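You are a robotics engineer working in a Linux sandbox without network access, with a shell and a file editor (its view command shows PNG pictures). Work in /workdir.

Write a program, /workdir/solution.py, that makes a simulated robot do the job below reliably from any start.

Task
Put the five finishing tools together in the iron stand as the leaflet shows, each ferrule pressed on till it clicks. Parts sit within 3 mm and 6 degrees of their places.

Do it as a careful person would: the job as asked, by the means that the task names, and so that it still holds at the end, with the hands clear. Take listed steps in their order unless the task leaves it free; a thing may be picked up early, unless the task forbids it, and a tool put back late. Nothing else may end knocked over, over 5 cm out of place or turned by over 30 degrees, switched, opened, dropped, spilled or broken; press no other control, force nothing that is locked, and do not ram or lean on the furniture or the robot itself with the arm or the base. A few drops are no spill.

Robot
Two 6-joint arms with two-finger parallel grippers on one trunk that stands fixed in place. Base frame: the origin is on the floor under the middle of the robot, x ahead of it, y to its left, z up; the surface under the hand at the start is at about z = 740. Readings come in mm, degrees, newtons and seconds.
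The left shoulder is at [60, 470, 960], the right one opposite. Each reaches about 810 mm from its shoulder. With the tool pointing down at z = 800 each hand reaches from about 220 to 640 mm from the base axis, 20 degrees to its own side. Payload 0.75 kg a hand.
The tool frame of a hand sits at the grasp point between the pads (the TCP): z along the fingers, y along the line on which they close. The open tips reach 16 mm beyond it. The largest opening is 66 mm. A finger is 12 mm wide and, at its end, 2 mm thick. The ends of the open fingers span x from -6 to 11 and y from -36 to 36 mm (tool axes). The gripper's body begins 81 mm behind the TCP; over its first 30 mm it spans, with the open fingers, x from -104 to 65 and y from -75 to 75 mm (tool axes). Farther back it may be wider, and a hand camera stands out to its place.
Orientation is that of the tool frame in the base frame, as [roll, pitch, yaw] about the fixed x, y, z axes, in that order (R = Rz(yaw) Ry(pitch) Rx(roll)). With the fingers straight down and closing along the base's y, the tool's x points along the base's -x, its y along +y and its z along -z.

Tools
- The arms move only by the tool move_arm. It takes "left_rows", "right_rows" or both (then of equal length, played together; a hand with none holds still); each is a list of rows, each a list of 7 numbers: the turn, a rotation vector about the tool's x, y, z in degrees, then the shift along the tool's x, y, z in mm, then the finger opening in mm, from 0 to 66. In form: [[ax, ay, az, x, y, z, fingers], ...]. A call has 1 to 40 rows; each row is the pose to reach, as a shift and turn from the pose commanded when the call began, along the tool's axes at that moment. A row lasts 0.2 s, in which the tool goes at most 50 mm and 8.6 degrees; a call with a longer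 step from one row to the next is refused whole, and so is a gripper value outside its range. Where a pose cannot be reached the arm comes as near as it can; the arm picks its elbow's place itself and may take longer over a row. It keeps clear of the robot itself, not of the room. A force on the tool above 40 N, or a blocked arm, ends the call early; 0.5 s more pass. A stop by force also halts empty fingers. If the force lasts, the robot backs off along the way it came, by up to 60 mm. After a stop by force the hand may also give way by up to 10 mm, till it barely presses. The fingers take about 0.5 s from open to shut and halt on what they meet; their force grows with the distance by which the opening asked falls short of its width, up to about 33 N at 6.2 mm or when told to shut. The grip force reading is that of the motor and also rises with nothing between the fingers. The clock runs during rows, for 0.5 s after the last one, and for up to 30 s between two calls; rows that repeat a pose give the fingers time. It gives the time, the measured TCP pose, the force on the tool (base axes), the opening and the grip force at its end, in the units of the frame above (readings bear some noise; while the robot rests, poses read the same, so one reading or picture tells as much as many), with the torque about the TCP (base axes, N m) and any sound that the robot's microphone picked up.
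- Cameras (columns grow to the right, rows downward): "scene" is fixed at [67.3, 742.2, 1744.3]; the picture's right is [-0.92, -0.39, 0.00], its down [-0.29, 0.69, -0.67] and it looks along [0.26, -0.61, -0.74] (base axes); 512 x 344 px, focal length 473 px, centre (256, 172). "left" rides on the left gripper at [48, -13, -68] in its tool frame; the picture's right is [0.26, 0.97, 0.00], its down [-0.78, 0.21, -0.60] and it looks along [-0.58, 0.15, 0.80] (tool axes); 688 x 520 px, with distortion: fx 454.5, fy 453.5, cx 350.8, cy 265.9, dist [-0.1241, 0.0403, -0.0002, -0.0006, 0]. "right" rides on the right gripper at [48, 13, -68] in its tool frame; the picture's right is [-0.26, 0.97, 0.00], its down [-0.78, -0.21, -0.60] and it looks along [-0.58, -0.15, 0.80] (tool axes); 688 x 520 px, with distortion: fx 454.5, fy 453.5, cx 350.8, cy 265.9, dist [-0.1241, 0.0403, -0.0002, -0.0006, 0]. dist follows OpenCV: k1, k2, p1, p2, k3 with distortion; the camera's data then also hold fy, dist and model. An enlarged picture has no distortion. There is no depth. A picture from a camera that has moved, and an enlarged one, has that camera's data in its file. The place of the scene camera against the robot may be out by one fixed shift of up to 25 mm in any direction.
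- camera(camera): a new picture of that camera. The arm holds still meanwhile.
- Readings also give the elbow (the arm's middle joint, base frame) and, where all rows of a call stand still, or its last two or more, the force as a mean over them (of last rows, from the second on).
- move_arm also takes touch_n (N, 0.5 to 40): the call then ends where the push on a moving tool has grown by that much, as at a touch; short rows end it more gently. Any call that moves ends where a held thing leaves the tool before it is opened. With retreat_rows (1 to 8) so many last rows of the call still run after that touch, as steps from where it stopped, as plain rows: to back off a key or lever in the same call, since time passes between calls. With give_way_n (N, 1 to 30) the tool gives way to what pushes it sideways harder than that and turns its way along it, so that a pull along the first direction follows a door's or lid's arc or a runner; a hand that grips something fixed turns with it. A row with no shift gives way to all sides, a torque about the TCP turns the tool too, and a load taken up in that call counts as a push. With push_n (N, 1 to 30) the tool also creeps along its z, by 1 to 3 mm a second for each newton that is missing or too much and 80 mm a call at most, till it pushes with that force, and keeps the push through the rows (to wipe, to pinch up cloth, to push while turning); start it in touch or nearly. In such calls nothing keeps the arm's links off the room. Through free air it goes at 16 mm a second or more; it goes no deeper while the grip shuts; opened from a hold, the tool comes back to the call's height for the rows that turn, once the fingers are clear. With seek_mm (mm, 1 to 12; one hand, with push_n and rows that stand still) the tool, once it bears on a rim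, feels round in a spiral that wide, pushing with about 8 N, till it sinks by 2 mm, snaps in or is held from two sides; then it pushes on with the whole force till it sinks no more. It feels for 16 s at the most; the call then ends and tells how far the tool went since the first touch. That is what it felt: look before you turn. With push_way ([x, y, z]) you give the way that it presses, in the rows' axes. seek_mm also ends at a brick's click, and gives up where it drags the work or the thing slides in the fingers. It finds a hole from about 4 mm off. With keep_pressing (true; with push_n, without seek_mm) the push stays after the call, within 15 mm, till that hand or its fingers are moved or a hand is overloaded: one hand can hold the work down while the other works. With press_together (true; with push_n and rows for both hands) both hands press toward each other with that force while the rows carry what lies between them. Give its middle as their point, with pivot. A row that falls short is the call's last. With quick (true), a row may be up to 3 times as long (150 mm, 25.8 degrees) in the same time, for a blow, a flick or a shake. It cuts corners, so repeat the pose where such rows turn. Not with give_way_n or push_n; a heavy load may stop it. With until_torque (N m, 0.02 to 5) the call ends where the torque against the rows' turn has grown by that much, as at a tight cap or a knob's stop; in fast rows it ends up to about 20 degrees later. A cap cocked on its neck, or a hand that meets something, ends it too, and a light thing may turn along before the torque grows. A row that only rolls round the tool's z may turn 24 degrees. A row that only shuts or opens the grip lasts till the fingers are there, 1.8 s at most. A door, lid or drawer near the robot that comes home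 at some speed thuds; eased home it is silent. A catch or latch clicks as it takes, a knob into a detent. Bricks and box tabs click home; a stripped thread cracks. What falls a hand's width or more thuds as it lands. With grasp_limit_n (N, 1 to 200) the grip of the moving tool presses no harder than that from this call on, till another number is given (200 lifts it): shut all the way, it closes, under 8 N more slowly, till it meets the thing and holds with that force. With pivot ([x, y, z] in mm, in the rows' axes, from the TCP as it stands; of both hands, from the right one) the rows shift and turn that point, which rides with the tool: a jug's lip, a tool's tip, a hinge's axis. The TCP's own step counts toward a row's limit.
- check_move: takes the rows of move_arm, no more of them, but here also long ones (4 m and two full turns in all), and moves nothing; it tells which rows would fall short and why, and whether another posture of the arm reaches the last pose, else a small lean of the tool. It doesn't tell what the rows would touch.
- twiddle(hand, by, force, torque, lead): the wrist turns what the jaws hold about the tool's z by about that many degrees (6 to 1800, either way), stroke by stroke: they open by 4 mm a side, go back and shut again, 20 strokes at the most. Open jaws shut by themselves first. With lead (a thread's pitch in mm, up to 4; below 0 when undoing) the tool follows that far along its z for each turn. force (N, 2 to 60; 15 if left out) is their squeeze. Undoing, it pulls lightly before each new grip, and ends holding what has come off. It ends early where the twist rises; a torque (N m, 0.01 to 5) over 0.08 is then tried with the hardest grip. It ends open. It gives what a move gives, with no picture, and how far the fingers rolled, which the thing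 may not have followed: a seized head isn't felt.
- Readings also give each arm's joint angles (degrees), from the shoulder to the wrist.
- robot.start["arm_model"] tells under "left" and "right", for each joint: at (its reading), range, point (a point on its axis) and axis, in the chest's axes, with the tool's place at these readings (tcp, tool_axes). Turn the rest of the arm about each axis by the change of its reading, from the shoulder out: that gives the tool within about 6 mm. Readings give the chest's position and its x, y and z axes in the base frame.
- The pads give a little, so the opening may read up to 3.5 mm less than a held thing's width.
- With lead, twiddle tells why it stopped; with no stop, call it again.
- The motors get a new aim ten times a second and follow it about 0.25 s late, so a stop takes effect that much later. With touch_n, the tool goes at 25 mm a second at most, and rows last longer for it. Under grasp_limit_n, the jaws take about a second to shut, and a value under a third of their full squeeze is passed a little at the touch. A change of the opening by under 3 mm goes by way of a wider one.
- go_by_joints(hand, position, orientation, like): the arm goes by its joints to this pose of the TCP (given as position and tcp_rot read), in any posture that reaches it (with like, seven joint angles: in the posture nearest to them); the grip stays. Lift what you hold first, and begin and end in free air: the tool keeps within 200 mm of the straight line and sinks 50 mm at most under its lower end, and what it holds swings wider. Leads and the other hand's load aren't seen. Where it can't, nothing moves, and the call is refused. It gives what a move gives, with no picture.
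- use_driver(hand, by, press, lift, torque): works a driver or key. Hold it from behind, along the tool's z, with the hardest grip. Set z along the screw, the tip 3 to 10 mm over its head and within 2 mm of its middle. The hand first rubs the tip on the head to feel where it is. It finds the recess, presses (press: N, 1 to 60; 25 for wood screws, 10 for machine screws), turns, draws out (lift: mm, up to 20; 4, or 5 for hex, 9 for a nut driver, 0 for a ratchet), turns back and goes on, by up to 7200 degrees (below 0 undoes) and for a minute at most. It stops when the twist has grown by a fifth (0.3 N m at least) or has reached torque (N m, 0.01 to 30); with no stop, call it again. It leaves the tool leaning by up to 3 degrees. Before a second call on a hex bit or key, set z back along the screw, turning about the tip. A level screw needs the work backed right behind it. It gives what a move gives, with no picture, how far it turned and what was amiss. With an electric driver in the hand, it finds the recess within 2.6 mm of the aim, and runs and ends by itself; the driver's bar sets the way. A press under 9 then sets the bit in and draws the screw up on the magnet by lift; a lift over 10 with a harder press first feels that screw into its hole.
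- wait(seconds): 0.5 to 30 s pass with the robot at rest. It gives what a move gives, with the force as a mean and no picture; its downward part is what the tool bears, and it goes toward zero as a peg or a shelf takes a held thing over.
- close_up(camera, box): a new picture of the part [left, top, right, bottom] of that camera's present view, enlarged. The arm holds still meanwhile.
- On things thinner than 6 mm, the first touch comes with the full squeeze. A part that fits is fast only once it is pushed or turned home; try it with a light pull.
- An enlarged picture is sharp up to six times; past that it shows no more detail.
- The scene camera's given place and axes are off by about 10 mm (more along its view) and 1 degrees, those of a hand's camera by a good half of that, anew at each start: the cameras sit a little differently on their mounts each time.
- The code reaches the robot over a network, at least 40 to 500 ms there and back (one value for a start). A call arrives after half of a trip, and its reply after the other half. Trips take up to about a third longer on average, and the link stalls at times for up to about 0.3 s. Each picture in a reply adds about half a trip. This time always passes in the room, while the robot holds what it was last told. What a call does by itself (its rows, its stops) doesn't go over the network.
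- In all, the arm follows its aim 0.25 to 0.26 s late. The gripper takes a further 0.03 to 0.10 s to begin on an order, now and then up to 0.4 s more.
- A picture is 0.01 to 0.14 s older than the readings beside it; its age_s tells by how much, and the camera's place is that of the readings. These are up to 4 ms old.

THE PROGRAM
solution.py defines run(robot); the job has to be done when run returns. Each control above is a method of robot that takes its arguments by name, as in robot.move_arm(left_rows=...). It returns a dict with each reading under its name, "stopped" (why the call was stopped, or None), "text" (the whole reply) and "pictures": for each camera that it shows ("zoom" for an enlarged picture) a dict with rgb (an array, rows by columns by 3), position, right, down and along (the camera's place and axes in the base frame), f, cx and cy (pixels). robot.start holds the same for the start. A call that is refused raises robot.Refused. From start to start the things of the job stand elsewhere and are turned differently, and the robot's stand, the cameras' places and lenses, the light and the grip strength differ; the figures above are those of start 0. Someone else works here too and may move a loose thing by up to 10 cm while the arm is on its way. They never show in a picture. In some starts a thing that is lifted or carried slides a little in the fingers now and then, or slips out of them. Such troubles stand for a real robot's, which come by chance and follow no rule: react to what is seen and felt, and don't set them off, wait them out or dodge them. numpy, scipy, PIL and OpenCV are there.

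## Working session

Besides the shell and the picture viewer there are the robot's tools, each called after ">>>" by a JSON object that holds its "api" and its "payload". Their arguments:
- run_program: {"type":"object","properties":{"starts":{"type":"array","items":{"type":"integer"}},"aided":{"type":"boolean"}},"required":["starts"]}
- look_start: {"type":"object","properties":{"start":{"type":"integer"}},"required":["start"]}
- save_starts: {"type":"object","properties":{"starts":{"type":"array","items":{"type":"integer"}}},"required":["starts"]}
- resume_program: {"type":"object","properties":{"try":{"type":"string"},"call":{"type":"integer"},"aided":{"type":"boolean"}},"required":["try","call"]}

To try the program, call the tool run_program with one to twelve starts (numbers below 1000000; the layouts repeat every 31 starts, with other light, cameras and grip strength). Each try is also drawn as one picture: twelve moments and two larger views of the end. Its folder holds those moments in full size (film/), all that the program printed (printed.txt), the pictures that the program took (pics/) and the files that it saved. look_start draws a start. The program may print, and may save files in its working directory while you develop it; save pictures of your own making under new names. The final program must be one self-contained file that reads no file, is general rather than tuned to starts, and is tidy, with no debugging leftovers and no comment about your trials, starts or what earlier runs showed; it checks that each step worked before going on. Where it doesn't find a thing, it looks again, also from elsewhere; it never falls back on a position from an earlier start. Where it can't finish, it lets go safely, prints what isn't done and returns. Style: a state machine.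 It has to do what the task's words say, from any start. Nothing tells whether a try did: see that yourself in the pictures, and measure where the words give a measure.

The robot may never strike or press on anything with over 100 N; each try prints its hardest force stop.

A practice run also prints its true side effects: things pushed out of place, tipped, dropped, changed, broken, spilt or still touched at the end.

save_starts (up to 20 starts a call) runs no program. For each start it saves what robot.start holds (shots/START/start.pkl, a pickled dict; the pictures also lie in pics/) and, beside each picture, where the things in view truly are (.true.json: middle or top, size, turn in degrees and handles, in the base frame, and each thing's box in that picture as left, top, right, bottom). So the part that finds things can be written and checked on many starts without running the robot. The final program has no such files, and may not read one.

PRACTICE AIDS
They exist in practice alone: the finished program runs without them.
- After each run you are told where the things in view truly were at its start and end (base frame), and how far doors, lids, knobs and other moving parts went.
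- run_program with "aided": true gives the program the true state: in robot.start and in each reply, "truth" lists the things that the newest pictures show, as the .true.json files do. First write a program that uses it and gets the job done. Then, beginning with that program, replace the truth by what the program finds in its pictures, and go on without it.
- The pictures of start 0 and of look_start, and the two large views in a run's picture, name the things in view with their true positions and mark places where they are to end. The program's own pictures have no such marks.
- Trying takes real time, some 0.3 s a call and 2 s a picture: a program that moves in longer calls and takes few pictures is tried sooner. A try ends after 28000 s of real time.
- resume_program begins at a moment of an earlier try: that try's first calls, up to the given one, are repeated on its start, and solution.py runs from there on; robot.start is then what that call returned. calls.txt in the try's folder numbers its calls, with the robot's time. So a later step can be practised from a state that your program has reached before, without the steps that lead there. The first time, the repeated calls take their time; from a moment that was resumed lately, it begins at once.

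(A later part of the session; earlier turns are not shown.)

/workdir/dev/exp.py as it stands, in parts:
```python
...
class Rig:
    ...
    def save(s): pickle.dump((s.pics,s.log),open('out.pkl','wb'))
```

>>> {"api": "run_program", "payload": {"starts": [210,211,212,213,214,215,216,217,218,219,220,221]}}

```text
start 210: the program ran to its end; ended at 1107 s after 679 calls; force stops 0; side effects: none; picture: runs/046_start210/film.png
truly, at the start (base frame, mm): iron tool stand middle [510.0, 41.0, 757.0], turned -88.0 degrees; red handle middle [463.0, 250.0, 785.0], turned -116.0 degrees; star head middle [310.0, -43.0, 749.0], turned 130.0 degrees; yellow handle middle [439.0, 177.0, 785.0], turned 102.0 degrees; ring head middle [399.0, -54.0, 748.0], turned 96.0 degrees; green handle middle [575.0, 209.0, 785.0], turned 122.0 degrees; bar head middle [573.0, -276.0, 746.0], turned 149.0 degrees; blue handle middle [305.0, 191.0, 785.0], turned 123.0 degrees; cross head middle [376.0, -245.0, 748.0], turned -61.0 degrees; white handle middle [525.0, -116.0, 785.0], turned -177.0 degrees; triangle head middle [343.0, 73.0, 750.0], turned -131.0 degrees; ferrule middle [391.0, 323.0, 747.0], turned 168.0 degrees; ferrule middle [405.0, 11.0, 747.0], turned -21.0 degrees; ferrule middle [574.0, 260.0, 747.0], turned -45.0 degrees; ferrule middle [444.0, 33.0, 747.0], turned -85.0 degrees; ferrule middle [483.0, -232.0, 747.0], turned 162.0 degrees
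truly, at the end (base frame, mm): iron tool stand middle [510.0, 41.0, 757.0], turned -88.0 degrees; red handle middle [506.0, 141.0, 795.0], turned -117.0 degrees; star head middle [505.0, 140.0, 845.0], turned 128.0 degrees; yellow handle middle [509.0, 91.0, 795.0], turned 70.0 degrees; ring head middle [509.0, 91.0, 845.0], turned 117.0 degrees; green handle middle [510.0, 41.0, 795.0], turned 105.0 degrees; bar head middle [511.0, 41.0, 845.0], turned 92.0 degrees; blue handle middle [513.0, -9.0, 795.0], turned 39.0 degrees; cross head middle [513.0, -8.0, 845.0], turned 93.0 degrees; white handle middle [514.0, -59.0, 795.0], turned -175.0 degrees; triangle head middle [513.0, -62.0, 845.0], turned 154.0 degrees; ferrule middle [513.0, -9.0, 833.0], turned -19.0 degrees; ferrule middle [506.0, 141.0, 833.0], turned -61.0 degrees; ferrule middle [510.0, 41.0, 833.0], turned -26.0 degrees; ferrule middle [509.0, 91.0, 833.0], turned -114.0 degrees; ferrule middle [514.0, -59.0, 833.0], turned 69.0 degrees
truly, parts that move: brown mailer left inner wall turns from 90 (shut) to 0 (open) degrees: -0 at the start, -0 to -0 on the way, -0 at the end

start 211: the program ran to its end; ended at 1054 s after 746 calls; force stops 0; side effects: none; picture: runs/046_start211/film.png
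truly, at the start (base frame, mm): iron tool stand middle [602.0, 44.0, 757.0], turned -88.0 degrees; red handle middle [459.0, 351.0, 785.0], turned -165.0 degrees; star head middle [344.0, -113.0, 749.0], turned -79.0 degrees; yellow handle middle [437.0, 209.0, 785.0], turned -5.0 degrees; ring head middle [516.0, -36.0, 748.0], turned -86.0 degrees; green handle middle [486.0, 68.0, 785.0], turned -83.0 degrees; bar head middle [639.0, -203.0, 746.0], turned -18.0 degrees; blue handle middle [439.0, 40.0, 785.0], turned 130.0 degrees; cross head middle [432.0, -60.0, 748.0], turned 137.0 degrees; white handle middle [350.0, 52.0, 785.0], turned 28.0 degrees; triangle head middle [477.0, -206.0, 750.0], turned -113.0 degrees; ferrule middle [358.0, 120.0, 747.0], turned -90.0 degrees; ferrule middle [768.0, 374.0, 747.0], turned 83.0 degrees; ferrule middle [567.0, 263.0, 747.0], turned -50.0 degrees; ferrule middle [640.0, 330.0, 747.0], turned -114.0 degrees; ferrule middle [303.0, 149.0, 747.0], turned -90.0 degrees
truly, at the end (base frame, mm): iron tool stand middle [602.0, 44.0, 757.0], turned -88.0 degrees; red handle middle [599.0, 144.0, 795.0], turned -155.0 degrees; star head middle [600.0, 145.0, 845.0], turned -16.0 degrees; yellow handle middle [600.0, 94.0, 795.0], turned 119.0 degrees; ring head middle [600.0, 94.0, 845.0], turned 97.0 degrees; green handle middle [602.0, 44.0, 795.0], turned 8.0 degrees; bar head middle [601.0, 44.0, 845.0], turned 91.0 degrees; blue handle middle [604.0, -6.0, 795.0], turned 40.0 degrees; cross head middle [604.0, -6.0, 845.0], turned 92.0 degrees; white handle middle [605.0, -56.0, 795.0], turned -96.0 degrees; triangle head middle [603.0, -59.0, 845.0], turned 152.0 degrees; ferrule middle [605.0, -56.0, 833.0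], turned -124.0 degrees; ferrule middle [602.0, 44.0, 833.0], turned -159.0 degrees; ferrule middle [599.0, 144.0, 833.0], turned -91.0 degrees; ferrule middle [600.0, 94.0, 833.0], turned -135.0 degrees; ferrule middle [604.0, -6.0, 833.0], turned 54.0 degrees
truly, parts that move: brown mailer left inner wall turns from 90 (shut) to 0 (open) degrees: -0 at the start, -0 to -0 on the way, -0 at the end

start 212: the program ran to its end; ended at 1341 s after 693 calls; force stops 0; side effects: none; picture: runs/046_start212/film.png
truly, at the start (base frame, mm): iron tool stand middle [481.0, 72.0, 757.0], turned -84.0 degrees; red handle middle [412.0, 172.0, 785.0], turned -70.0 degrees; star head middle [489.0, -236.0, 749.0], turned 46.0 degrees; yellow handle middle [392.0, -63.0, 785.0], turned -8.0 degrees; ring head middle [656.0, -213.0, 748.0], turned 20.0 degrees; green handle middle [540.0, 268.0, 785.0], turned -114.0 degrees; bar head middle [342.0, 164.0, 746.0], turned 100.0 degrees; blue handle middle [303.0, 245.0, 785.0], turned -180.0 degrees; cross head middle [362.0, 1.0, 748.0], turned 59.0 degrees; white handle middle [421.0, 341.0, 785.0], turned -18.0 degrees; triangle head middle [578.0, 163.0, 750.0], turned -4.0 degrees; ferrule middle [636.0, 331.0, 747.0], turned -154.0 degrees; ferrule middle [376.0, 95.0, 747.0], turned -178.0 degrees; ferrule middle [569.0, 102.0, 747.0], turned -144.0 degrees; ferrule middle [581.0, 7.0, 747.0], turned -144.0 degrees; ferrule middle [324.0, -128.0, 747.0], turned -148.0 degrees
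truly, at the end (base frame, mm): iron tool stand middle [481.0, 72.0, 757.0], turned -84.0 degrees; red handle middle [471.0, 171.0, 795.0], turned 14.0 degrees; star head middle [470.0, 170.0, 845.0], turned 132.0 degrees; yellow handle middle [475.0, 122.0, 795.0], turned -31.0 degrees; ring head middle [476.0, 121.0, 845.0], turned 99.0 degrees; green handle middle [481.0, 72.0, 795.0], turned -142.0 degrees; bar head middle [481.0, 72.0, 845.0], turned 97.0 degrees; blue handle middle [487.0, 22.0, 795.0], turned -73.0 degrees; cross head middle [487.0, 22.0, 845.0], turned -175.0 degrees; white handle middle [492.0, -28.0, 795.0], turned -95.0 degrees; triangle head middle [491.0, -30.0, 845.0], turned 155.0 degrees; ferrule middle [487.0, 22.0, 833.0], turned -130.0 degrees; ferrule middle [492.0, -28.0, 833.0], turned 166.0 degrees; ferrule middle [475.0, 122.0, 833.0], turned -108.0 degrees; ferrule middle [481.0, 72.0, 833.0], turned 119.0 degrees; ferrule middle [471.0, 171.0, 833.0], turned -8.0 degrees

start 213: the program ran to its end; ended at 1329 s after 762 calls; force stops 0; side effects: none; picture: runs/046_start213/film.png
truly, at the start (base frame, mm): iron tool stand middle [538.0, 82.0, 757.0], turned -91.0 degrees; red handle middle [468.0, 18.0, 785.0], turned -148.0 degrees; star head middle [462.0, -216.0, 749.0], turned -124.0 degrees; yellow handle middle [609.0, 364.0, 785.0], turned 53.0 degrees; ring head middle [398.0, -76.0, 748.0], turned -70.0 degrees; green handle middle [398.0, 358.0, 785.0], turned 167.0 degrees; bar head middle [643.0, -191.0, 746.0], turned 15.0 degrees; blue handle middle [412.0, 154.0, 785.0], turned 49.0 degrees; cross head middle [630.0, 147.0, 748.0], turned 0.0 degrees; white handle middle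 [355.0, 53.0, 785.0], turned 83.0 degrees; triangle head middle [392.0, -155.0, 750.0], turned -176.0 degrees; ferrule middle [624.0, 31.0, 747.0], turned 33.0 degrees; ferrule middle [338.0, 159.0, 747.0], turned -61.0 degrees; ferrule middle [462.0, 117.0, 747.0], turned -66.0 degrees; ferrule middle [592.0, -27.0, 747.0], turned 75.0 degrees; ferrule middle [364.0, 246.0, 747.0], turned 66.0 degrees
truly, at the end (base frame, mm): iron tool stand middle [538.0, 82.0, 757.0], turned -91.0 degrees; red handle middle [539.0, 182.0, 795.0], turned -129.0 degrees; star head middle [540.0, 183.0, 845.0], turned -18.0 degrees; yellow handle middle [539.0, 133.0, 795.0], turned 4.0 degrees; ring head middle [539.0, 133.0, 845.0], turned 175.0 degrees; green handle middle [538.0, 83.0, 795.0], turned -114.0 degrees; bar head middle [539.0, 82.0, 845.0], turned 89.0 degrees; blue handle middle [538.0, 32.0, 795.0], turned 43.0 degrees; cross head middle [538.0, 32.0, 845.0], turned 89.0 degrees; white handle middle [537.0, -18.0, 795.0], turned 63.0 degrees; triangle head middle [535.0, -20.0, 845.0], turned 149.0 degrees; ferrule middle [538.0, 83.0, 833.0], turned 78.0 degrees; ferrule middle [537.0, -18.0, 833.0], turned -80.0 degrees; ferrule middle [539.0, 182.0, 833.0], turned -165.0 degrees; ferrule middle [539.0, 133.0, 833.0], turned -105.0 degrees; ferrule middle [538.0, 32.0, 833.0], turned -34.0 degrees

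start 214: the program ran to its end; ended at 1110 s after 676 calls; force stops 0; side effects: none; picture: runs/046_start214/film.png
truly, at the start (base frame, mm): iron tool stand middle [523.0, 47.0, 757.0], turned -92.0 degrees; red handle middle [506.0, 293.0, 785.0], turned -97.0 degrees; star head middle [365.0, -150.0, 749.0], turned -90.0 degrees; yellow handle middle [429.0, 30.0, 785.0], turned -115.0 degrees; ring head middle [375.0, -61.0, 748.0], turned 100.0 degrees; green handle middle [357.0, 86.0, 785.0], turned 44.0 degrees; bar head middle [422.0, 115.0, 746.0], turned 139.0 degrees; blue handle middle [394.0, 274.0, 785.0], turned -86.0 degrees; cross head middle [595.0, 65.0, 748.0], turned 179.0 degrees; white handle middle [539.0, 349.0, 785.0], turned 8.0 degrees; triangle head middle [348.0, -91.0, 750.0], turned -23.0 degrees; ferrule middle [625.0, 269.0, 747.0], turned -66.0 degrees; ferrule middle [470.0, 226.0, 747.0], turned 5.0 degrees; ferrule middle [549.0, 262.0, 747.0], turned 96.0 degrees; ferrule middle [625.0, 206.0, 747.0], turned -12.0 degrees; ferrule middle [568.0, -194.0, 747.0], turned -7.0 degrees
truly, at the end (base frame, mm): iron tool stand middle [523.0, 47.0, 757.0], turned -92.0 degrees; red handle middle [527.0, 147.0, 795.0], turned -117.0 degrees; star head middle [528.0, 148.0, 845.0], turned -19.0 degrees; yellow handle middle [525.0, 97.0, 795.0], turned -125.0 degrees; ring head middle [525.0, 97.0, 845.0], turned 126.0 degrees; green handle middle [524.0, 47.0, 795.0], turned 34.0 degrees; bar head middle [524.0, 47.0, 845.0], turned 89.0 degrees; blue handle middle [522.0, -3.0, 795.0], turned -165.0 degrees; cross head middle [522.0, -3.0, 845.0], turned 87.0 degrees; white handle middle [520.0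, -52.0, 795.0], turned -67.0 degrees; triangle head middle [518.0, -56.0, 845.0], turned 147.0 degrees; ferrule middle [525.0, 97.0, 833.0], turned -84.0 degrees; ferrule middle [520.0, -52.0, 833.0], turned 62.0 degrees; ferrule middle [527.0, 147.0, 833.0], turned 93.0 degrees; ferrule middle [522.0, -3.0, 833.0], turned -25.0 degrees; ferrule middle [524.0, 47.0, 833.0], turned -74.0 degrees

start 215: the program ran to its end; ended at 1753 s after 1226 calls; force stops 0; side effects: none; picture: runs/046_start215/film.png
truly, at the start (base frame, mm): iron tool stand middle [584.0, 99.0, 757.0], turned -89.0 degrees; red handle middle [674.0, 384.0, 785.0], turned -19.0 degrees; star head middle [467.0, 33.0, 749.0], turned 146.0 degrees; yellow handle middle [607.0, 306.0, 785.0], turned 56.0 degrees; ring head middle [488.0, -41.0, 748.0], turned -141.0 degrees; green handle middle [375.0, 237.0, 785.0], turned -57.0 degrees; bar head middle [587.0, -65.0, 746.0], turned 101.0 degrees; blue handle middle [451.0, 251.0, 785.0], turned -116.0 degrees; cross head middle [573.0, -230.0, 748.0], turned 91.0 degrees; white handle middle [475.0, 194.0, 785.0], turned -24.0 degrees; triangle head middle [392.0, 70.0, 750.0], turned -51.0 degrees; ferrule middle [625.0, 359.0, 747.0], turned 136.0 degrees; ferrule middle [516.0, -204.0, 747.0], turned 164.0 degrees; ferrule middle [453.0, 115.0, 747.0], turned 35.0 degrees; ferrule middle [457.0, -182.0, 747.0], turned 131.0 degrees; ferrule middle [401.0, 9.0, 747.0], turned 164.0 degrees
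truly, at the end (base frame, mm): iron tool stand middle [584.0, 99.0, 757.0], turned -89.0 degrees; red handle middle [583.0, 199.0, 795.0], turned -42.0 degrees; star head middle [582.0, 199.0, 845.0], turned 127.0 degrees; yellow handle middle [583.0, 149.0, 795.0], turned 3.0 degrees; ring head middle [583.0, 149.0, 845.0], turned -49.0 degrees; green handle middle [584.0, 99.0, 795.0], turned 30.0 degrees; bar head middle [584.0, 99.0, 845.0], turned -91.0 degrees; blue handle middle [584.0, 49.0, 795.0], turned 4.0 degrees; cross head middle [584.0, 48.0, 845.0], turned 91.0 degrees; white handle middle [585.0, -1.0, 795.0], turned 82.0 degrees; triangle head middle [583.0, -3.0, 845.0], turned 150.0 degrees; ferrule middle [584.0, 99.0, 833.0], turned 113.0 degrees; ferrule middle [584.0, 49.0, 833.0], turned -160.0 degrees; ferrule middle [583.0, 149.0, 833.0], turned 102.0 degrees; ferrule middle [585.0, -1.0, 833.0], turned -124.0 degrees; ferrule middle [583.0, 199.0, 833.0], turned 175.0 degrees
truly, parts that move: brown mailer left inner wall turns from 90 (shut) to 0 (open) degrees: -0 at the start, -0 to -0 on the way, -0 at the end

start 216: the program ran to its end; ended at 934 s after 640 calls; force stops 0; side effects: none; picture: runs/046_start216/film.png
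truly, at the start (base frame, mm): iron tool stand middle [491.0, 78.0, 757.0], turned -93.0 degrees; red handle middle [570.0, 175.0, 785.0], turned 96.0 degrees; star head middle [510.0, -223.0, 749.0], turned 133.0 degrees; yellow handle middle [331.0, 165.0, 785.0], turned 91.0 degrees; ring head middle [467.0, -74.0, 748.0], turned -14.0 degrees; green handle middle [247.0, 167.0, 785.0], turned 57.0 degrees; bar head middle [406.0, 177.0, 746.0], turned 145.0 degrees; blue handle middle [316.0, 364.0, 785.0], turned -10.0 degrees; cross head middle [284.0, 49.0, 748.0], turned -170.0 degrees; white handle middle [305.0, 122.0, 785.0], turned 160.0 degrees; triangle head middle [376.0, 62.0, 750.0], turned 35.0 degrees; ferrule middle [576.0, -59.0, 747.0], turned 127.0 degrees; ferrule middle [362.0, -33.0, 747.0], turned 6.0 degrees; ferrule middle [393.0, 334.0, 747.0], turned -159.0 degrees; ferrule middle [399.0, -44.0, 747.0], turned 88.0 degrees; ferrule middle [560.0, -6.0, 747.0], turned 144.0 degrees
truly, at the end (base frame, mm): iron tool stand middle [491.0, 78.0, 757.0], turned -93.0 degrees; red handle middle [497.0, 179.0, 795.0], turned 88.0 degrees; star head middle [497.0, 180.0, 845.0], turned -22.0 degrees; yellow handle middle [494.0, 128.0, 795.0], turned 132.0 degrees; ring head middle [494.0, 128.0, 845.0], turned -110.0 degrees; green handle middle [491.0, 78.0, 795.0], turned 17.0 degrees; bar head middle [491.0, 79.0, 845.0], turned 87.0 degrees; blue handle middle [488.0, 29.0, 795.0], turned -79.0 degrees; cross head middle [488.0, 29.0, 845.0], turned 86.0 degrees; white handle middle [485.0, -21.0, 795.0], turned 131.0 degrees; triangle head middle [483.0, -24.0, 845.0], turned 146.0 degrees; ferrule middle [488.0, 29.0, 833.0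], turned 147.0 degrees; ferrule middle [485.0, -21.0, 833.0], turned -19.0 degrees; ferrule middle [494.0, 128.0, 833.0], turned 86.0 degrees; ferrule middle [497.0, 178.0, 833.0], turned -153.0 degrees; ferrule middle [491.0, 78.0, 833.0], turned 132.0 degrees

start 217: the program ran to its end; ended at 920 s after 643 calls; force stops 0; side effects: none; picture: runs/046_start217/film.png
truly, at the start (base frame, mm): iron tool stand middle [510.0, 30.0, 757.0], turned -90.0 degrees; red handle middle [580.0, 164.0, 785.0], turned -111.0 degrees; star head middle [327.0, -52.0, 749.0], turned -35.0 degrees; yellow handle middle [334.0, -1.0, 785.0], turned -89.0 degrees; ring head middle [419.0, 197.0, 748.0], turned 107.0 degrees; green handle middle [312.0, 218.0, 785.0], turned -180.0 degrees; bar head middle [287.0, -138.0, 746.0], turned 52.0 degrees; blue handle middle [572.0, 49.0, 785.0], turned 55.0 degrees; cross head middle [377.0, 131.0, 748.0], turned -113.0 degrees; white handle middle [420.0, 28.0, 785.0], turned 95.0 degrees; triangle head middle [342.0, -215.0, 750.0], turned 169.0 degrees; ferrule middle [398.0, 68.0, 747.0], turned 90.0 degrees; ferrule middle [570.0, 117.0, 747.0], turned -118.0 degrees; ferrule middle [547.0, 274.0, 747.0], turned 27.0 degrees; ferrule middle [369.0, 219.0, 747.0], turned -4.0 degrees; ferrule middle [415.0, -51.0, 747.0], turned -62.0 degrees
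truly, at the end (base frame, mm): iron tool stand middle [510.0, 30.0, 757.0], turned -90.0 degrees; red handle middle [510.0, 130.0, 795.0], turned -117.0 degrees; star head middle [509.0, 130.0, 845.0], turned 126.0 degrees; yellow handle middle [510.0, 80.0, 795.0], turned -88.0 degrees; ring head middle [511.0, 80.0, 845.0], turned 125.0 degrees; green handle middle [510.0, 30.0, 795.0], turned -51.0 degrees; bar head middle [510.0, 31.0, 845.0], turned 90.0 degrees; blue handle middle [510.0, -20.0, 795.0], turned 139.0 degrees; cross head middle [510.0, -19.0, 845.0], turned 89.0 degrees; white handle middle [510.0, -70.0, 795.0], turned 79.0 degrees; triangle head middle [508.0, -74.0, 845.0], turned 149.0 degrees; ferrule middle [510.0, 80.0, 833.0], turned 109.0 degrees; ferrule middle [510.0, 130.0, 833.0], turned -123.0 degrees; ferrule middle [510.0, 30.0, 833.0], turned 40.0 degrees; ferrule middle [510.0, -20.0, 833.0], turned 148.0 degrees; ferrule middle [510.0, -70.0, 833.0], turned -19.0 degrees

start 218: the program ran to its end; ended at 2171 s after 1074 calls; force stops 0; side effects: none; picture: runs/046_start218/film.png
truly, at the start (base frame, mm): iron tool stand middle [511.0, 54.0, 757.0], turned 91.0 degrees; red handle middle [453.0, 27.0, 785.0], turned 44.0 degrees; star head middle [410.0, -40.0, 749.0], turned -110.0 degrees; yellow handle middle [479.0, 271.0, 785.0], turned -82.0 degrees; ring head middle [575.0, -49.0, 748.0], turned 138.0 degrees; green handle middle [444.0, 128.0, 785.0], turned 112.0 degrees; bar head middle [573.0, -135.0, 762.0], turned 45.0 degrees; blue handle middle [581.0, 272.0, 785.0], turned 86.0 degrees; cross head middle [338.0, 108.0, 748.0], turned 30.0 degrees; white handle middle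 [358.0, 30.0, 785.0], turned 171.0 degrees; triangle head middle [563.0, -212.0, 750.0], turned 93.0 degrees; ferrule middle [313.0, -19.0, 747.0], turned -166.0 degrees; ferrule middle [395.0, -92.0, 747.0], turned 161.0 degrees; ferrule middle [631.0, -238.0, 747.0], turned 18.0 degrees; ferrule middle [574.0, 113.0, 747.0], turned -169.0 degrees; ferrule middle [360.0, -229.0, 747.0], turned 90.0 degrees
truly, at the end (base frame, mm): iron tool stand middle [511.0, 54.0, 757.0], turned 91.0 degrees; red handle middle [513.0, -46.0, 795.0], turned 38.0 degrees; star head middle [512.0, -46.0, 845.0], turned 92.0 degrees; yellow handle middle [512.0, 4.0, 795.0], turned 131.0 degrees; ring head middle [512.0, 4.0, 845.0], turned 72.0 degrees; green handle middle [511.0, 54.0, 795.0], turned 119.0 degrees; bar head middle [511.0, 54.0, 845.0], turned -88.0 degrees; blue handle middle [511.0, 104.0, 795.0], turned 77.0 degrees; cross head middle [511.0, 104.0, 845.0], turned 91.0 degrees; white handle middle [510.0, 154.0, 795.0], turned 140.0 degrees; triangle head middle [512.0, 157.0, 845.0], turned -29.0 degrees; ferrule middle [512.0, 4.0, 833.0], turned -154.0 degrees; ferrule middle [513.0, -46.0, 833.0], turned -161.0 degrees; ferrule middle [510.0, 154.0, 833.0], turned -14.0 degrees; ferrule middle [511.0, 54.0, 833.0], turned 174.0 degrees; ferrule middle [511.0, 104.0, 833.0], turned -178.0 degrees

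start 219: the program ran to its end; ended at 1036 s after 670 calls; force stops 0; side effects: none; picture: runs/046_start219/film.png
truly, at the start (base frame, mm): iron tool stand middle [514.0, 38.0, 757.0], turned -91.0 degrees; red handle middle [449.0, 114.0, 785.0], turned -64.0 degrees; star head middle [606.0, -228.0, 749.0], turned -5.0 degrees; yellow handle middle [578.0, 224.0, 785.0], turned -41.0 degrees; ring head middle [257.0, -13.0, 748.0], turned 12.0 degrees; green handle middle [448.0, 230.0, 785.0], turned -108.0 degrees; bar head middle [569.0, -128.0, 746.0], turned -97.0 degrees; blue handle middle [429.0, 168.0, 785.0], turned -84.0 degrees; cross head middle [376.0, -31.0, 748.0], turned 176.0 degrees; white handle middle [415.0, 65.0, 785.0], turned 73.0 degrees; triangle head middle [509.0, -228.0, 750.0], turned 61.0 degrees; ferrule middle [339.0, 53.0, 747.0], turned -171.0 degrees; ferrule middle [580.0, 107.0, 747.0], turned -154.0 degrees; ferrule middle [377.0, 286.0, 747.0], turned -133.0 degrees; ferrule middle [358.0, -267.0, 747.0], turned -116.0 degrees; ferrule middle [375.0, 118.0, 747.0], turned -133.0 degrees
truly, at the end (base frame, mm): iron tool stand middle [514.0, 38.0, 757.0], turned -91.0 degrees; red handle middle [516.0, 138.0, 795.0], turned -60.0 degrees; star head middle [515.0, 137.0, 845.0], turned 126.0 degrees; yellow handle middle [515.0, 88.0, 795.0], turned -138.0 degrees; ring head middle [515.0, 89.0, 845.0], turned 125.0 degrees; green handle middle [514.0, 38.0, 795.0], turned -133.0 degrees; bar head middle [514.0, 38.0, 845.0], turned 88.0 degrees; blue handle middle [513.0, -12.0, 795.0], turned 48.0 degrees; cross head middle [513.0, -12.0, 845.0], turned 89.0 degrees; white handle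 middle [511.0, -62.0, 795.0], turned 48.0 degrees; triangle head middle [510.0, -65.0, 845.0], turned 148.0 degrees; ferrule middle [515.0, 88.0, 833.0], turned -105.0 degrees; ferrule middle [516.0, 138.0, 833.0], turned -166.0 degrees; ferrule middle [513.0, -12.0, 833.0], turned 35.0 degrees; ferrule middle [511.0, -62.0, 833.0], turned 153.0 degrees; ferrule middle [514.0, 38.0, 833.0], turned -135.0 degrees

start 220: the program ran to its end; ended at 912 s after 635 calls; force stops 0; side effects: none; picture: runs/046_start220/film.png
truly, at the start (base frame, mm): iron tool stand middle [475.0, 122.0, 757.0], turned 92.0 degrees; red handle middle [436.0, 353.0, 785.0], turned -81.0 degrees; star head middle [423.0, -137.0, 749.0], turned -5.0 degrees; yellow handle middle [409.0, 25.0, 785.0], turned -157.0 degrees; ring head middle [271.0, -39.0, 748.0], turned 25.0 degrees; green handle middle [532.0, 279.0, 785.0], turned -105.0 degrees; bar head middle [527.0, -142.0, 746.0], turned 127.0 degrees; blue handle middle [580.0, 175.0, 785.0], turned 152.0 degrees; cross head middle [382.0, 157.0, 748.0], turned 12.0 degrees; white handle middle [570.0, 60.0, 785.0], turned 60.0 degrees; triangle head middle [321.0, -53.0, 750.0], turned 125.0 degrees; ferrule middle [578.0, 382.0, 747.0], turned -177.0 degrees; ferrule middle [311.0, 234.0, 747.0], turned 173.0 degrees; ferrule middle [357.0, 76.0, 747.0], turned 40.0 degrees; ferrule middle [590.0, 125.0, 747.0], turned 45.0 degrees; ferrule middle [348.0, 248.0, 747.0], turned 74.0 degrees
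truly, at the end (base frame, mm): iron tool stand middle [475.0, 122.0, 757.0], turned 92.0 degrees; red handle middle [480.0, 22.0, 795.0], turned -121.0 degrees; star head middle [479.0, 21.0, 845.0], turned 92.0 degrees; yellow handle middle [477.0, 72.0, 795.0], turned -149.0 degrees; ring head middle [477.0, 72.0, 845.0], turned 110.0 degrees; green handle middle [475.0, 122.0, 795.0], turned -123.0 degrees; bar head middle [475.0, 122.0, 845.0], turned 92.0 degrees; blue handle middle [474.0, 172.0, 795.0], turned 150.0 degrees; cross head middle [474.0, 172.0, 845.0], turned 2.0 degrees; white handle middle [471.0, 222.0, 795.0], turned -12.0 degrees; triangle head middle [472.0, 225.0, 845.0], turned -27.0 degrees; ferrule middle [477.0, 72.0, 833.0], turned -121.0 degrees; ferrule middle [475.0, 122.0, 833.0], turned -161.0 degrees; ferrule middle [471.0, 222.0, 833.0], turned -96.0 degrees; ferrule middle [480.0, 22.0, 833.0], turned 4.0 degrees; ferrule middle [474.0, 172.0, 833.0], turned 69.0 degrees

start 221: the program ran to its end; ended at 1031 s after 732 calls; force stops 0; side effects: none; picture: runs/046_start221/film.png
truly, at the start (base frame, mm): iron tool stand middle [512.0, 122.0, 757.0], turned -88.0 degrees; red handle middle [324.0, 344.0, 785.0], turned 10.0 degrees; star head middle [405.0, 101.0, 749.0], turned 75.0 degrees; yellow handle middle [554.0, 415.0, 785.0], turned -49.0 degrees; ring head middle [535.0, -26.0, 748.0], turned 12.0 degrees; green handle middle [446.0, 250.0, 785.0], turned 79.0 degrees; bar head middle [409.0, -153.0, 746.0], turned -178.0 degrees; blue handle middle [385.0, 346.0, 785.0], turned 134.0 degrees; cross head middle [405.0, 167.0, 748.0], turned 85.0 degrees; white handle middle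 [644.0, 382.0, 785.0], turned -12.0 degrees; triangle head middle [333.0, -118.0, 750.0], turned 162.0 degrees; ferrule middle [509.0, 313.0, 747.0], turned -82.0 degrees; ferrule middle [271.0, -20.0, 747.0], turned -64.0 degrees; ferrule middle [584.0, 116.0, 747.0], turned 96.0 degrees; ferrule middle [315.0, 152.0, 747.0], turned 84.0 degrees; ferrule middle [355.0, 220.0, 747.0], turned 96.0 degrees
truly, at the end (base frame, mm): iron tool stand middle [512.0, 122.0, 757.0], turned -88.0 degrees; red handle middle [508.0, 222.0, 795.0], turned 125.0 degrees; star head middle [508.0, 223.0, 845.0], turned -15.0 degrees; yellow handle middle [509.0, 172.0, 795.0], turned -79.0 degrees; ring head middle [509.0, 172.0, 845.0], turned -131.0 degrees; green handle middle [511.0, 123.0, 795.0], turned 69.0 degrees; bar head middle [512.0, 123.0, 845.0], turned 93.0 degrees; blue handle middle [514.0, 72.0, 795.0], turned 113.0 degrees; cross head middle [514.0, 72.0, 845.0], turned 92.0 degrees; white handle middle [516.0, 22.0, 795.0], turned -2.0 degrees; triangle head middle [514.0, 20.0, 845.0], turned 152.0 degrees; ferrule middle [511.0, 123.0, 833.0], turned -19.0 degrees; ferrule middle [514.0, 72.0, 833.0], turned -43.0 degrees; ferrule middle [509.0, 172.0, 833.0], turned 18.0 degrees; ferrule middle [516.0, 22.0, 833.0], turned -164.0 degrees; ferrule middle [508.0, 222.0, 833.0], turned -174.0 degrees
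```

```bash
cd /workdir; cmp solution.py tmp/final_046.py && echo same; ls runs | tail -30; for d in runs/046_start*; do echo $d $(wc -l < $d/calls.txt) "left:" $(grep -ci "left the tool" $d/calls.txt) "thud:" $(grep -ci "thud" $d/calls.txt) "click:" $(grep -ciE "click|snap" $d/calls.txt) "printed:" $(wc -c < $d/printed.txt); done; head -5 runs/046_start215/calls.txt | cut -c1-300; du -sh /workdir
```

```text
same
044_start162
044_start163
044_start164
044_start165
044_start166
044_start167
045_start198
045_start199
045_start200
045_start201
045_start202
045_start203
045_start204
045_start205
045_start206
045_start207
045_start208
045_start209
046_start210
046_start211
046_start212
046_start213
046_start214
046_start215
046_start216
046_start217
046_start218
046_start219
046_start220
046_start221
runs/046_start210 679 left: 0 thud: 0 click: 0 printed: 0
runs/046_start211 746 left: 0 thud: 0 click: 0 printed: 0
runs/046_start212 693 left: 0 thud: 0 click: 0 printed: 0
runs/046_start213 762 left: 0 thud: 0 click: 0 printed: 0
runs/046_start214 676 left: 0 thud: 0 click: 0 printed: 0
runs/046_start215 1226 left: 0 thud: 0 click: 0 printed: 0
runs/046_start216 640 left: 0 thud: 0 click: 0 printed: 0
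runs/046_start217 643 left: 0 thud: 0 click: 0 printed: 0
runs/046_start218 1074 left: 0 thud: 0 click: 0 printed: 0
runs/046_start219 670 left: 0 thud: 0 click: 0 printed: 0
runs/046_start220 635 left: 0 thud: 0 click: 0 printed: 0
runs/046_start221 732 left: 0 thud: 0 click: 0 printed: 0
1 1.4 s go_by_joints
2 3.2 s go_by_joints
3 7.4 s move_arm
4 7.4 s camera
5 9.8 s close_up
1.5G	/workdir
```

```bash
cd /workdir; ls runs/046_start215 runs/046_start215/film; ls runs/046_start215/pics | head; ls runs/046_start215/pics | wc -l; for d in runs/046_start*; do echo $d $(tail -1 $d/calls.txt); done; cut -d' ' -f4- runs/046_start215/calls.txt | sort | uniq -c | sort -rn | head; cat dev/summ.sh; cat build.py
```

```text
runs/046_start215:
calls.txt
film
film.png
pics
printed.txt
solution.py

runs/046_start215/film:
00_0s.png
01_58s.png
02_107s.png
03_177s.png
04_277s.png
05_428s.png
06_588s.png
07_808s.png
08_1012s.png
09_1264s.png
10_1480s.png
11_1753s.png
000_left.json
000_left.png
000_right.json
000_right.png
000_scene.json
000_scene.png
005_left.json
005_left.png
006_zoom.json
006_zoom.png
514
runs/046_start210 679 1106.8 s move_arm
runs/046_start211 746 1053.7 s move_arm
runs/046_start212 693 1340.6 s move_arm
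runs/046_start213 762 1328.7 s move_arm
runs/046_start214 676 1110.2 s move_arm
runs/046_start215 1226 1752.9 s move_arm
runs/046_start216 640 934.1 s move_arm
runs/046_start217 643 920.2 s move_arm
runs/046_start218 1074 2171.2 s move_arm
runs/046_start219 670 1036.0 s move_arm
runs/046_start220 635 911.8 s move_arm
runs/046_start221 732 1031.0 s move_arm
    969 move_arm
    169 camera
     85 close_up
      3 go_by_joints
#!/bin/bash
# usage: summ.sh RUNNUMBER [pattern] [width] [lines]
cd /workdir
for d in runs/$1_start*; do echo "== ${d#runs/} $(grep -h 'END ' $d/log.txt | grep -v MEND | cut -c1-70) | dips $(grep -c ' dip ' $d/log.txt) relay $(grep -c RELAY $d/log.txt) search $(grep -c SEARCH $d/log.txt)"; grep -h "${2:-MISHAP\|CRASH\|CAPPED\|SHOVE\|MEND\|STOPPED\|REFUSED\|DOUBT\|INJECT}" $d/log.txt | sed 's/ t[0-9]* c[0-9]*\]/]/' | cut -c1-${3:-90} | head -${4:-12}; done
# python build.py [dev]: concatenates src/*.py into solution.py; dev adds the logger
import glob,sys
text='\n\n'.join(open(f).read() for f in sorted(glob.glob('/workdir/src/*.py')))
if 'dev' in sys.argv: text+='\n\n'+open('/workdir/dev/devlog.py').read()
if 'resume' in sys.argv: text+='\n\n'+open('/workdir/dev/resume.py').read()
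if 'inject' in sys.argv: text+='\n\n'+open('/workdir/dev/inject.py').read()
open('/workdir/solution.py','w').write(text)
```

View /workdir/runs/046_start215/film.png

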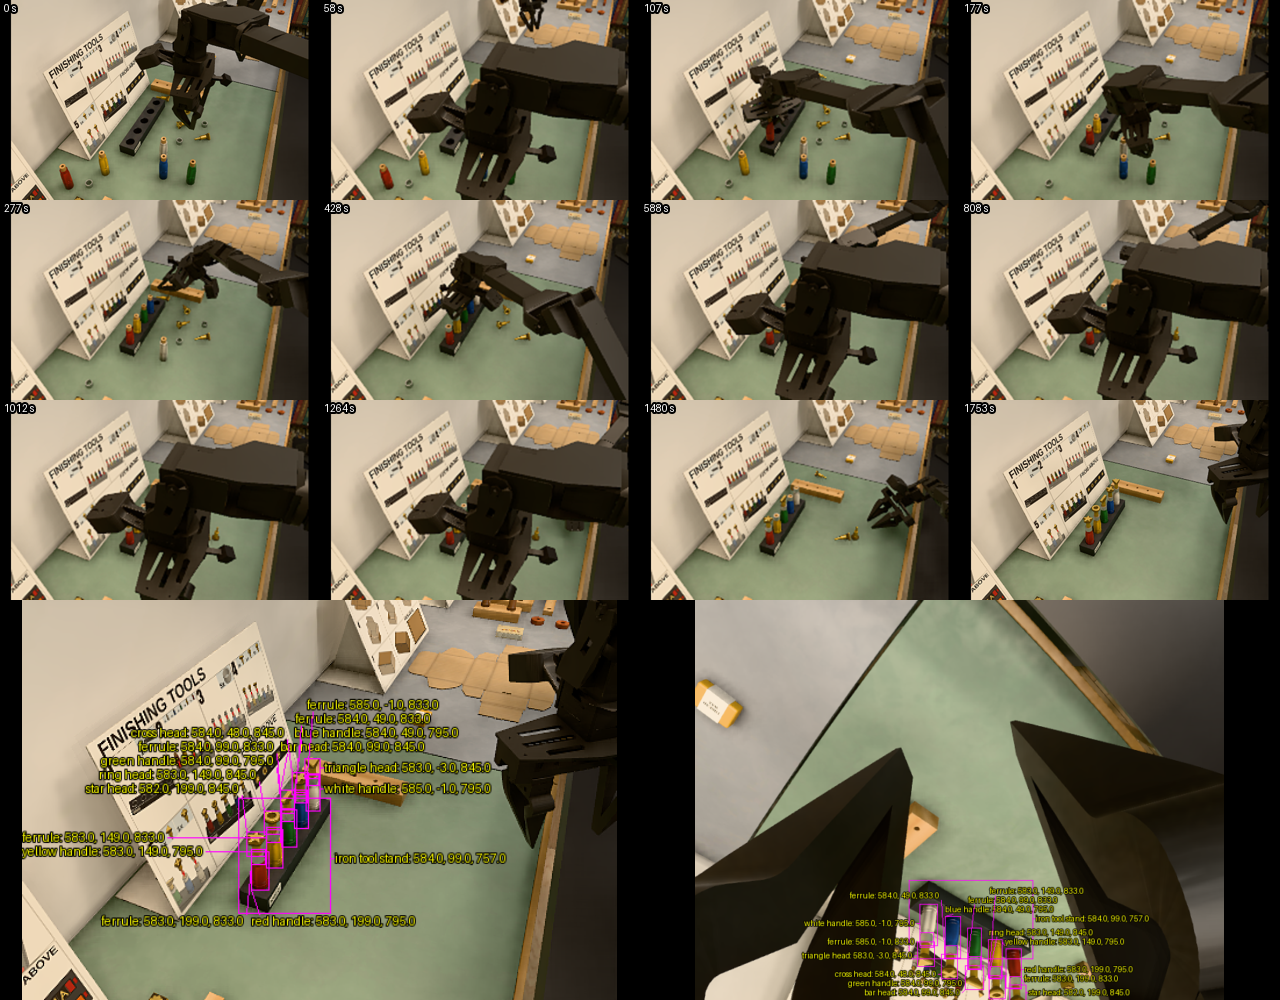

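View /workdir/runs/046_start218/film.png

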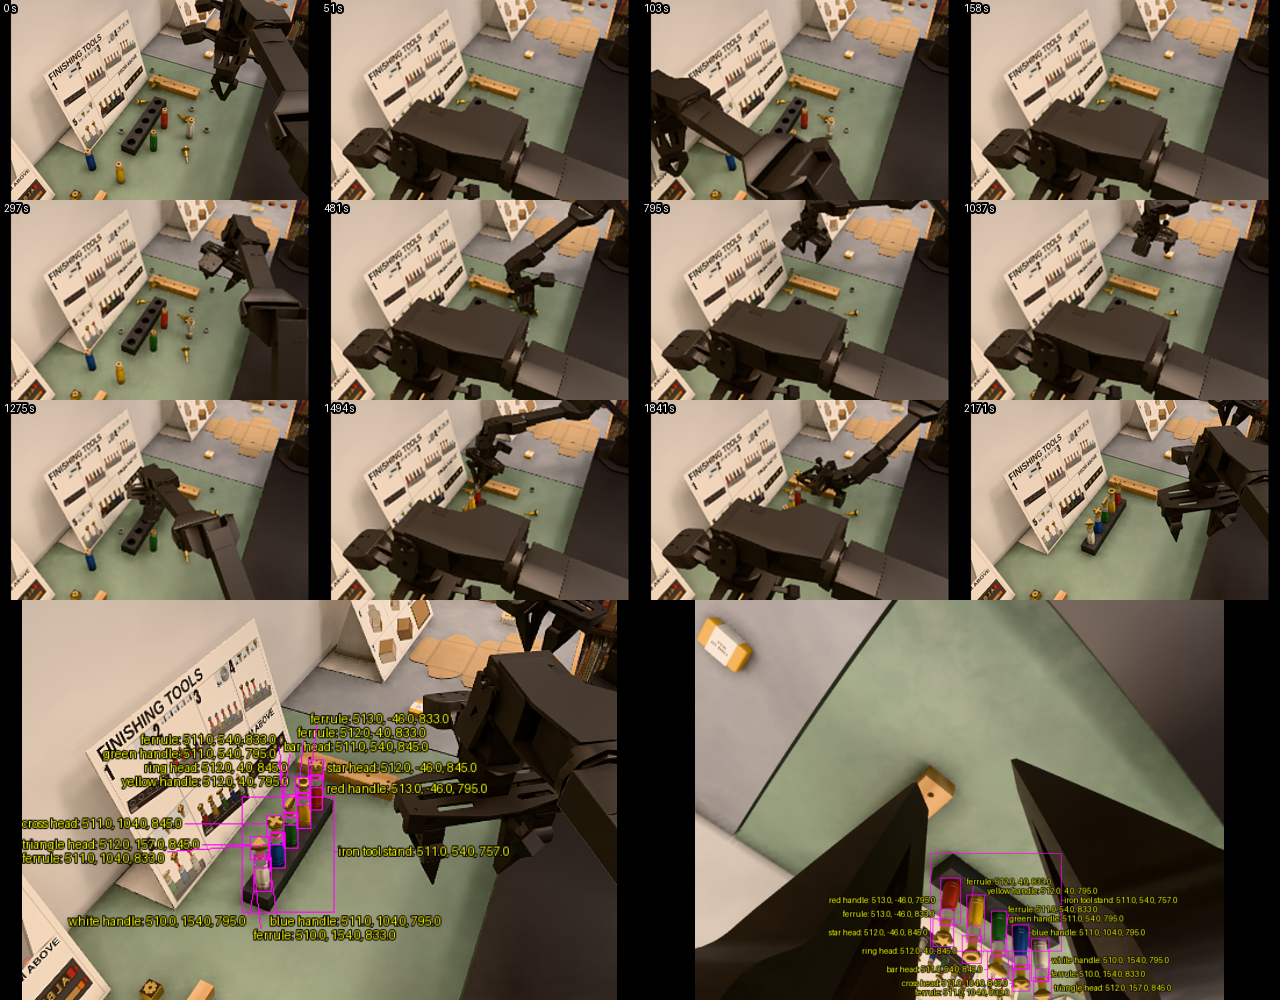

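```bash
cd /workdir; cat > tmp/sheet46.py <<'E'
import sys,glob,os
from PIL import Image,ImageDraw
d,a,b,step,out=sys.argv[1],int(sys.argv[2]),int(sys.argv[3]),int(sys.argv[4]),sys.argv[5]
fs=sorted(glob.glob(d+'/pics/*.png'),key=lambda f:int(os.path.basename(f).split('_')[0]))
fs=[f for f in fs if a<=int(os.path.basename(f).split('_')[0])<=b and 'zoom' not in f][::step]
print(len(fs))
W,H,C=228,172,8
im=Image.new('RGB',(W*C,H*((len(fs)+C-1)//C)))
for i,f in enumerate(fs):
    t=Image.open(f).convert('RGB').resize((W,H));ImageDraw.Draw(t).text((2,2),os.path.basename(f)[:-4],fill=(255,255,0));im.paste(t,(W*(i%C),H*(i//C)))
im.save(out)
E
ls runs/046_start218/pics/*.png | wc -l; awk '{t=$2; if (t-p>12) print $0, t-p; p=t}' runs/046_start218/calls.txt | head -70; ls runs/046_start218/pics | sort -n | tail -3; grep -nE " (1275|127[0-9]|128[0-9])\.[0-9] s" runs/046_start218/calls.txt | head -2
```

```text
312
76 203.3 s move_arm 13
84 253.3 s move_arm 14.3
115 369.7 s move_arm 12.3
125 406.9 s move_arm 12.5
167 522.7 s move_arm 30.3
184 576.3 s move_arm 27.1
256 755.2 s move_arm 24.7
399 1124.4 s move_arm 17.6
1136_left.png
1137_zoom.json
1137_zoom.png
489:489 1270.1 s move_arm
490:490 1271.0 s move_arm
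```

```bash
cd /workdir; python tmp/sheet46.py runs/046_start218 0 530 2 tmp/s218.png
```

```text
79
```

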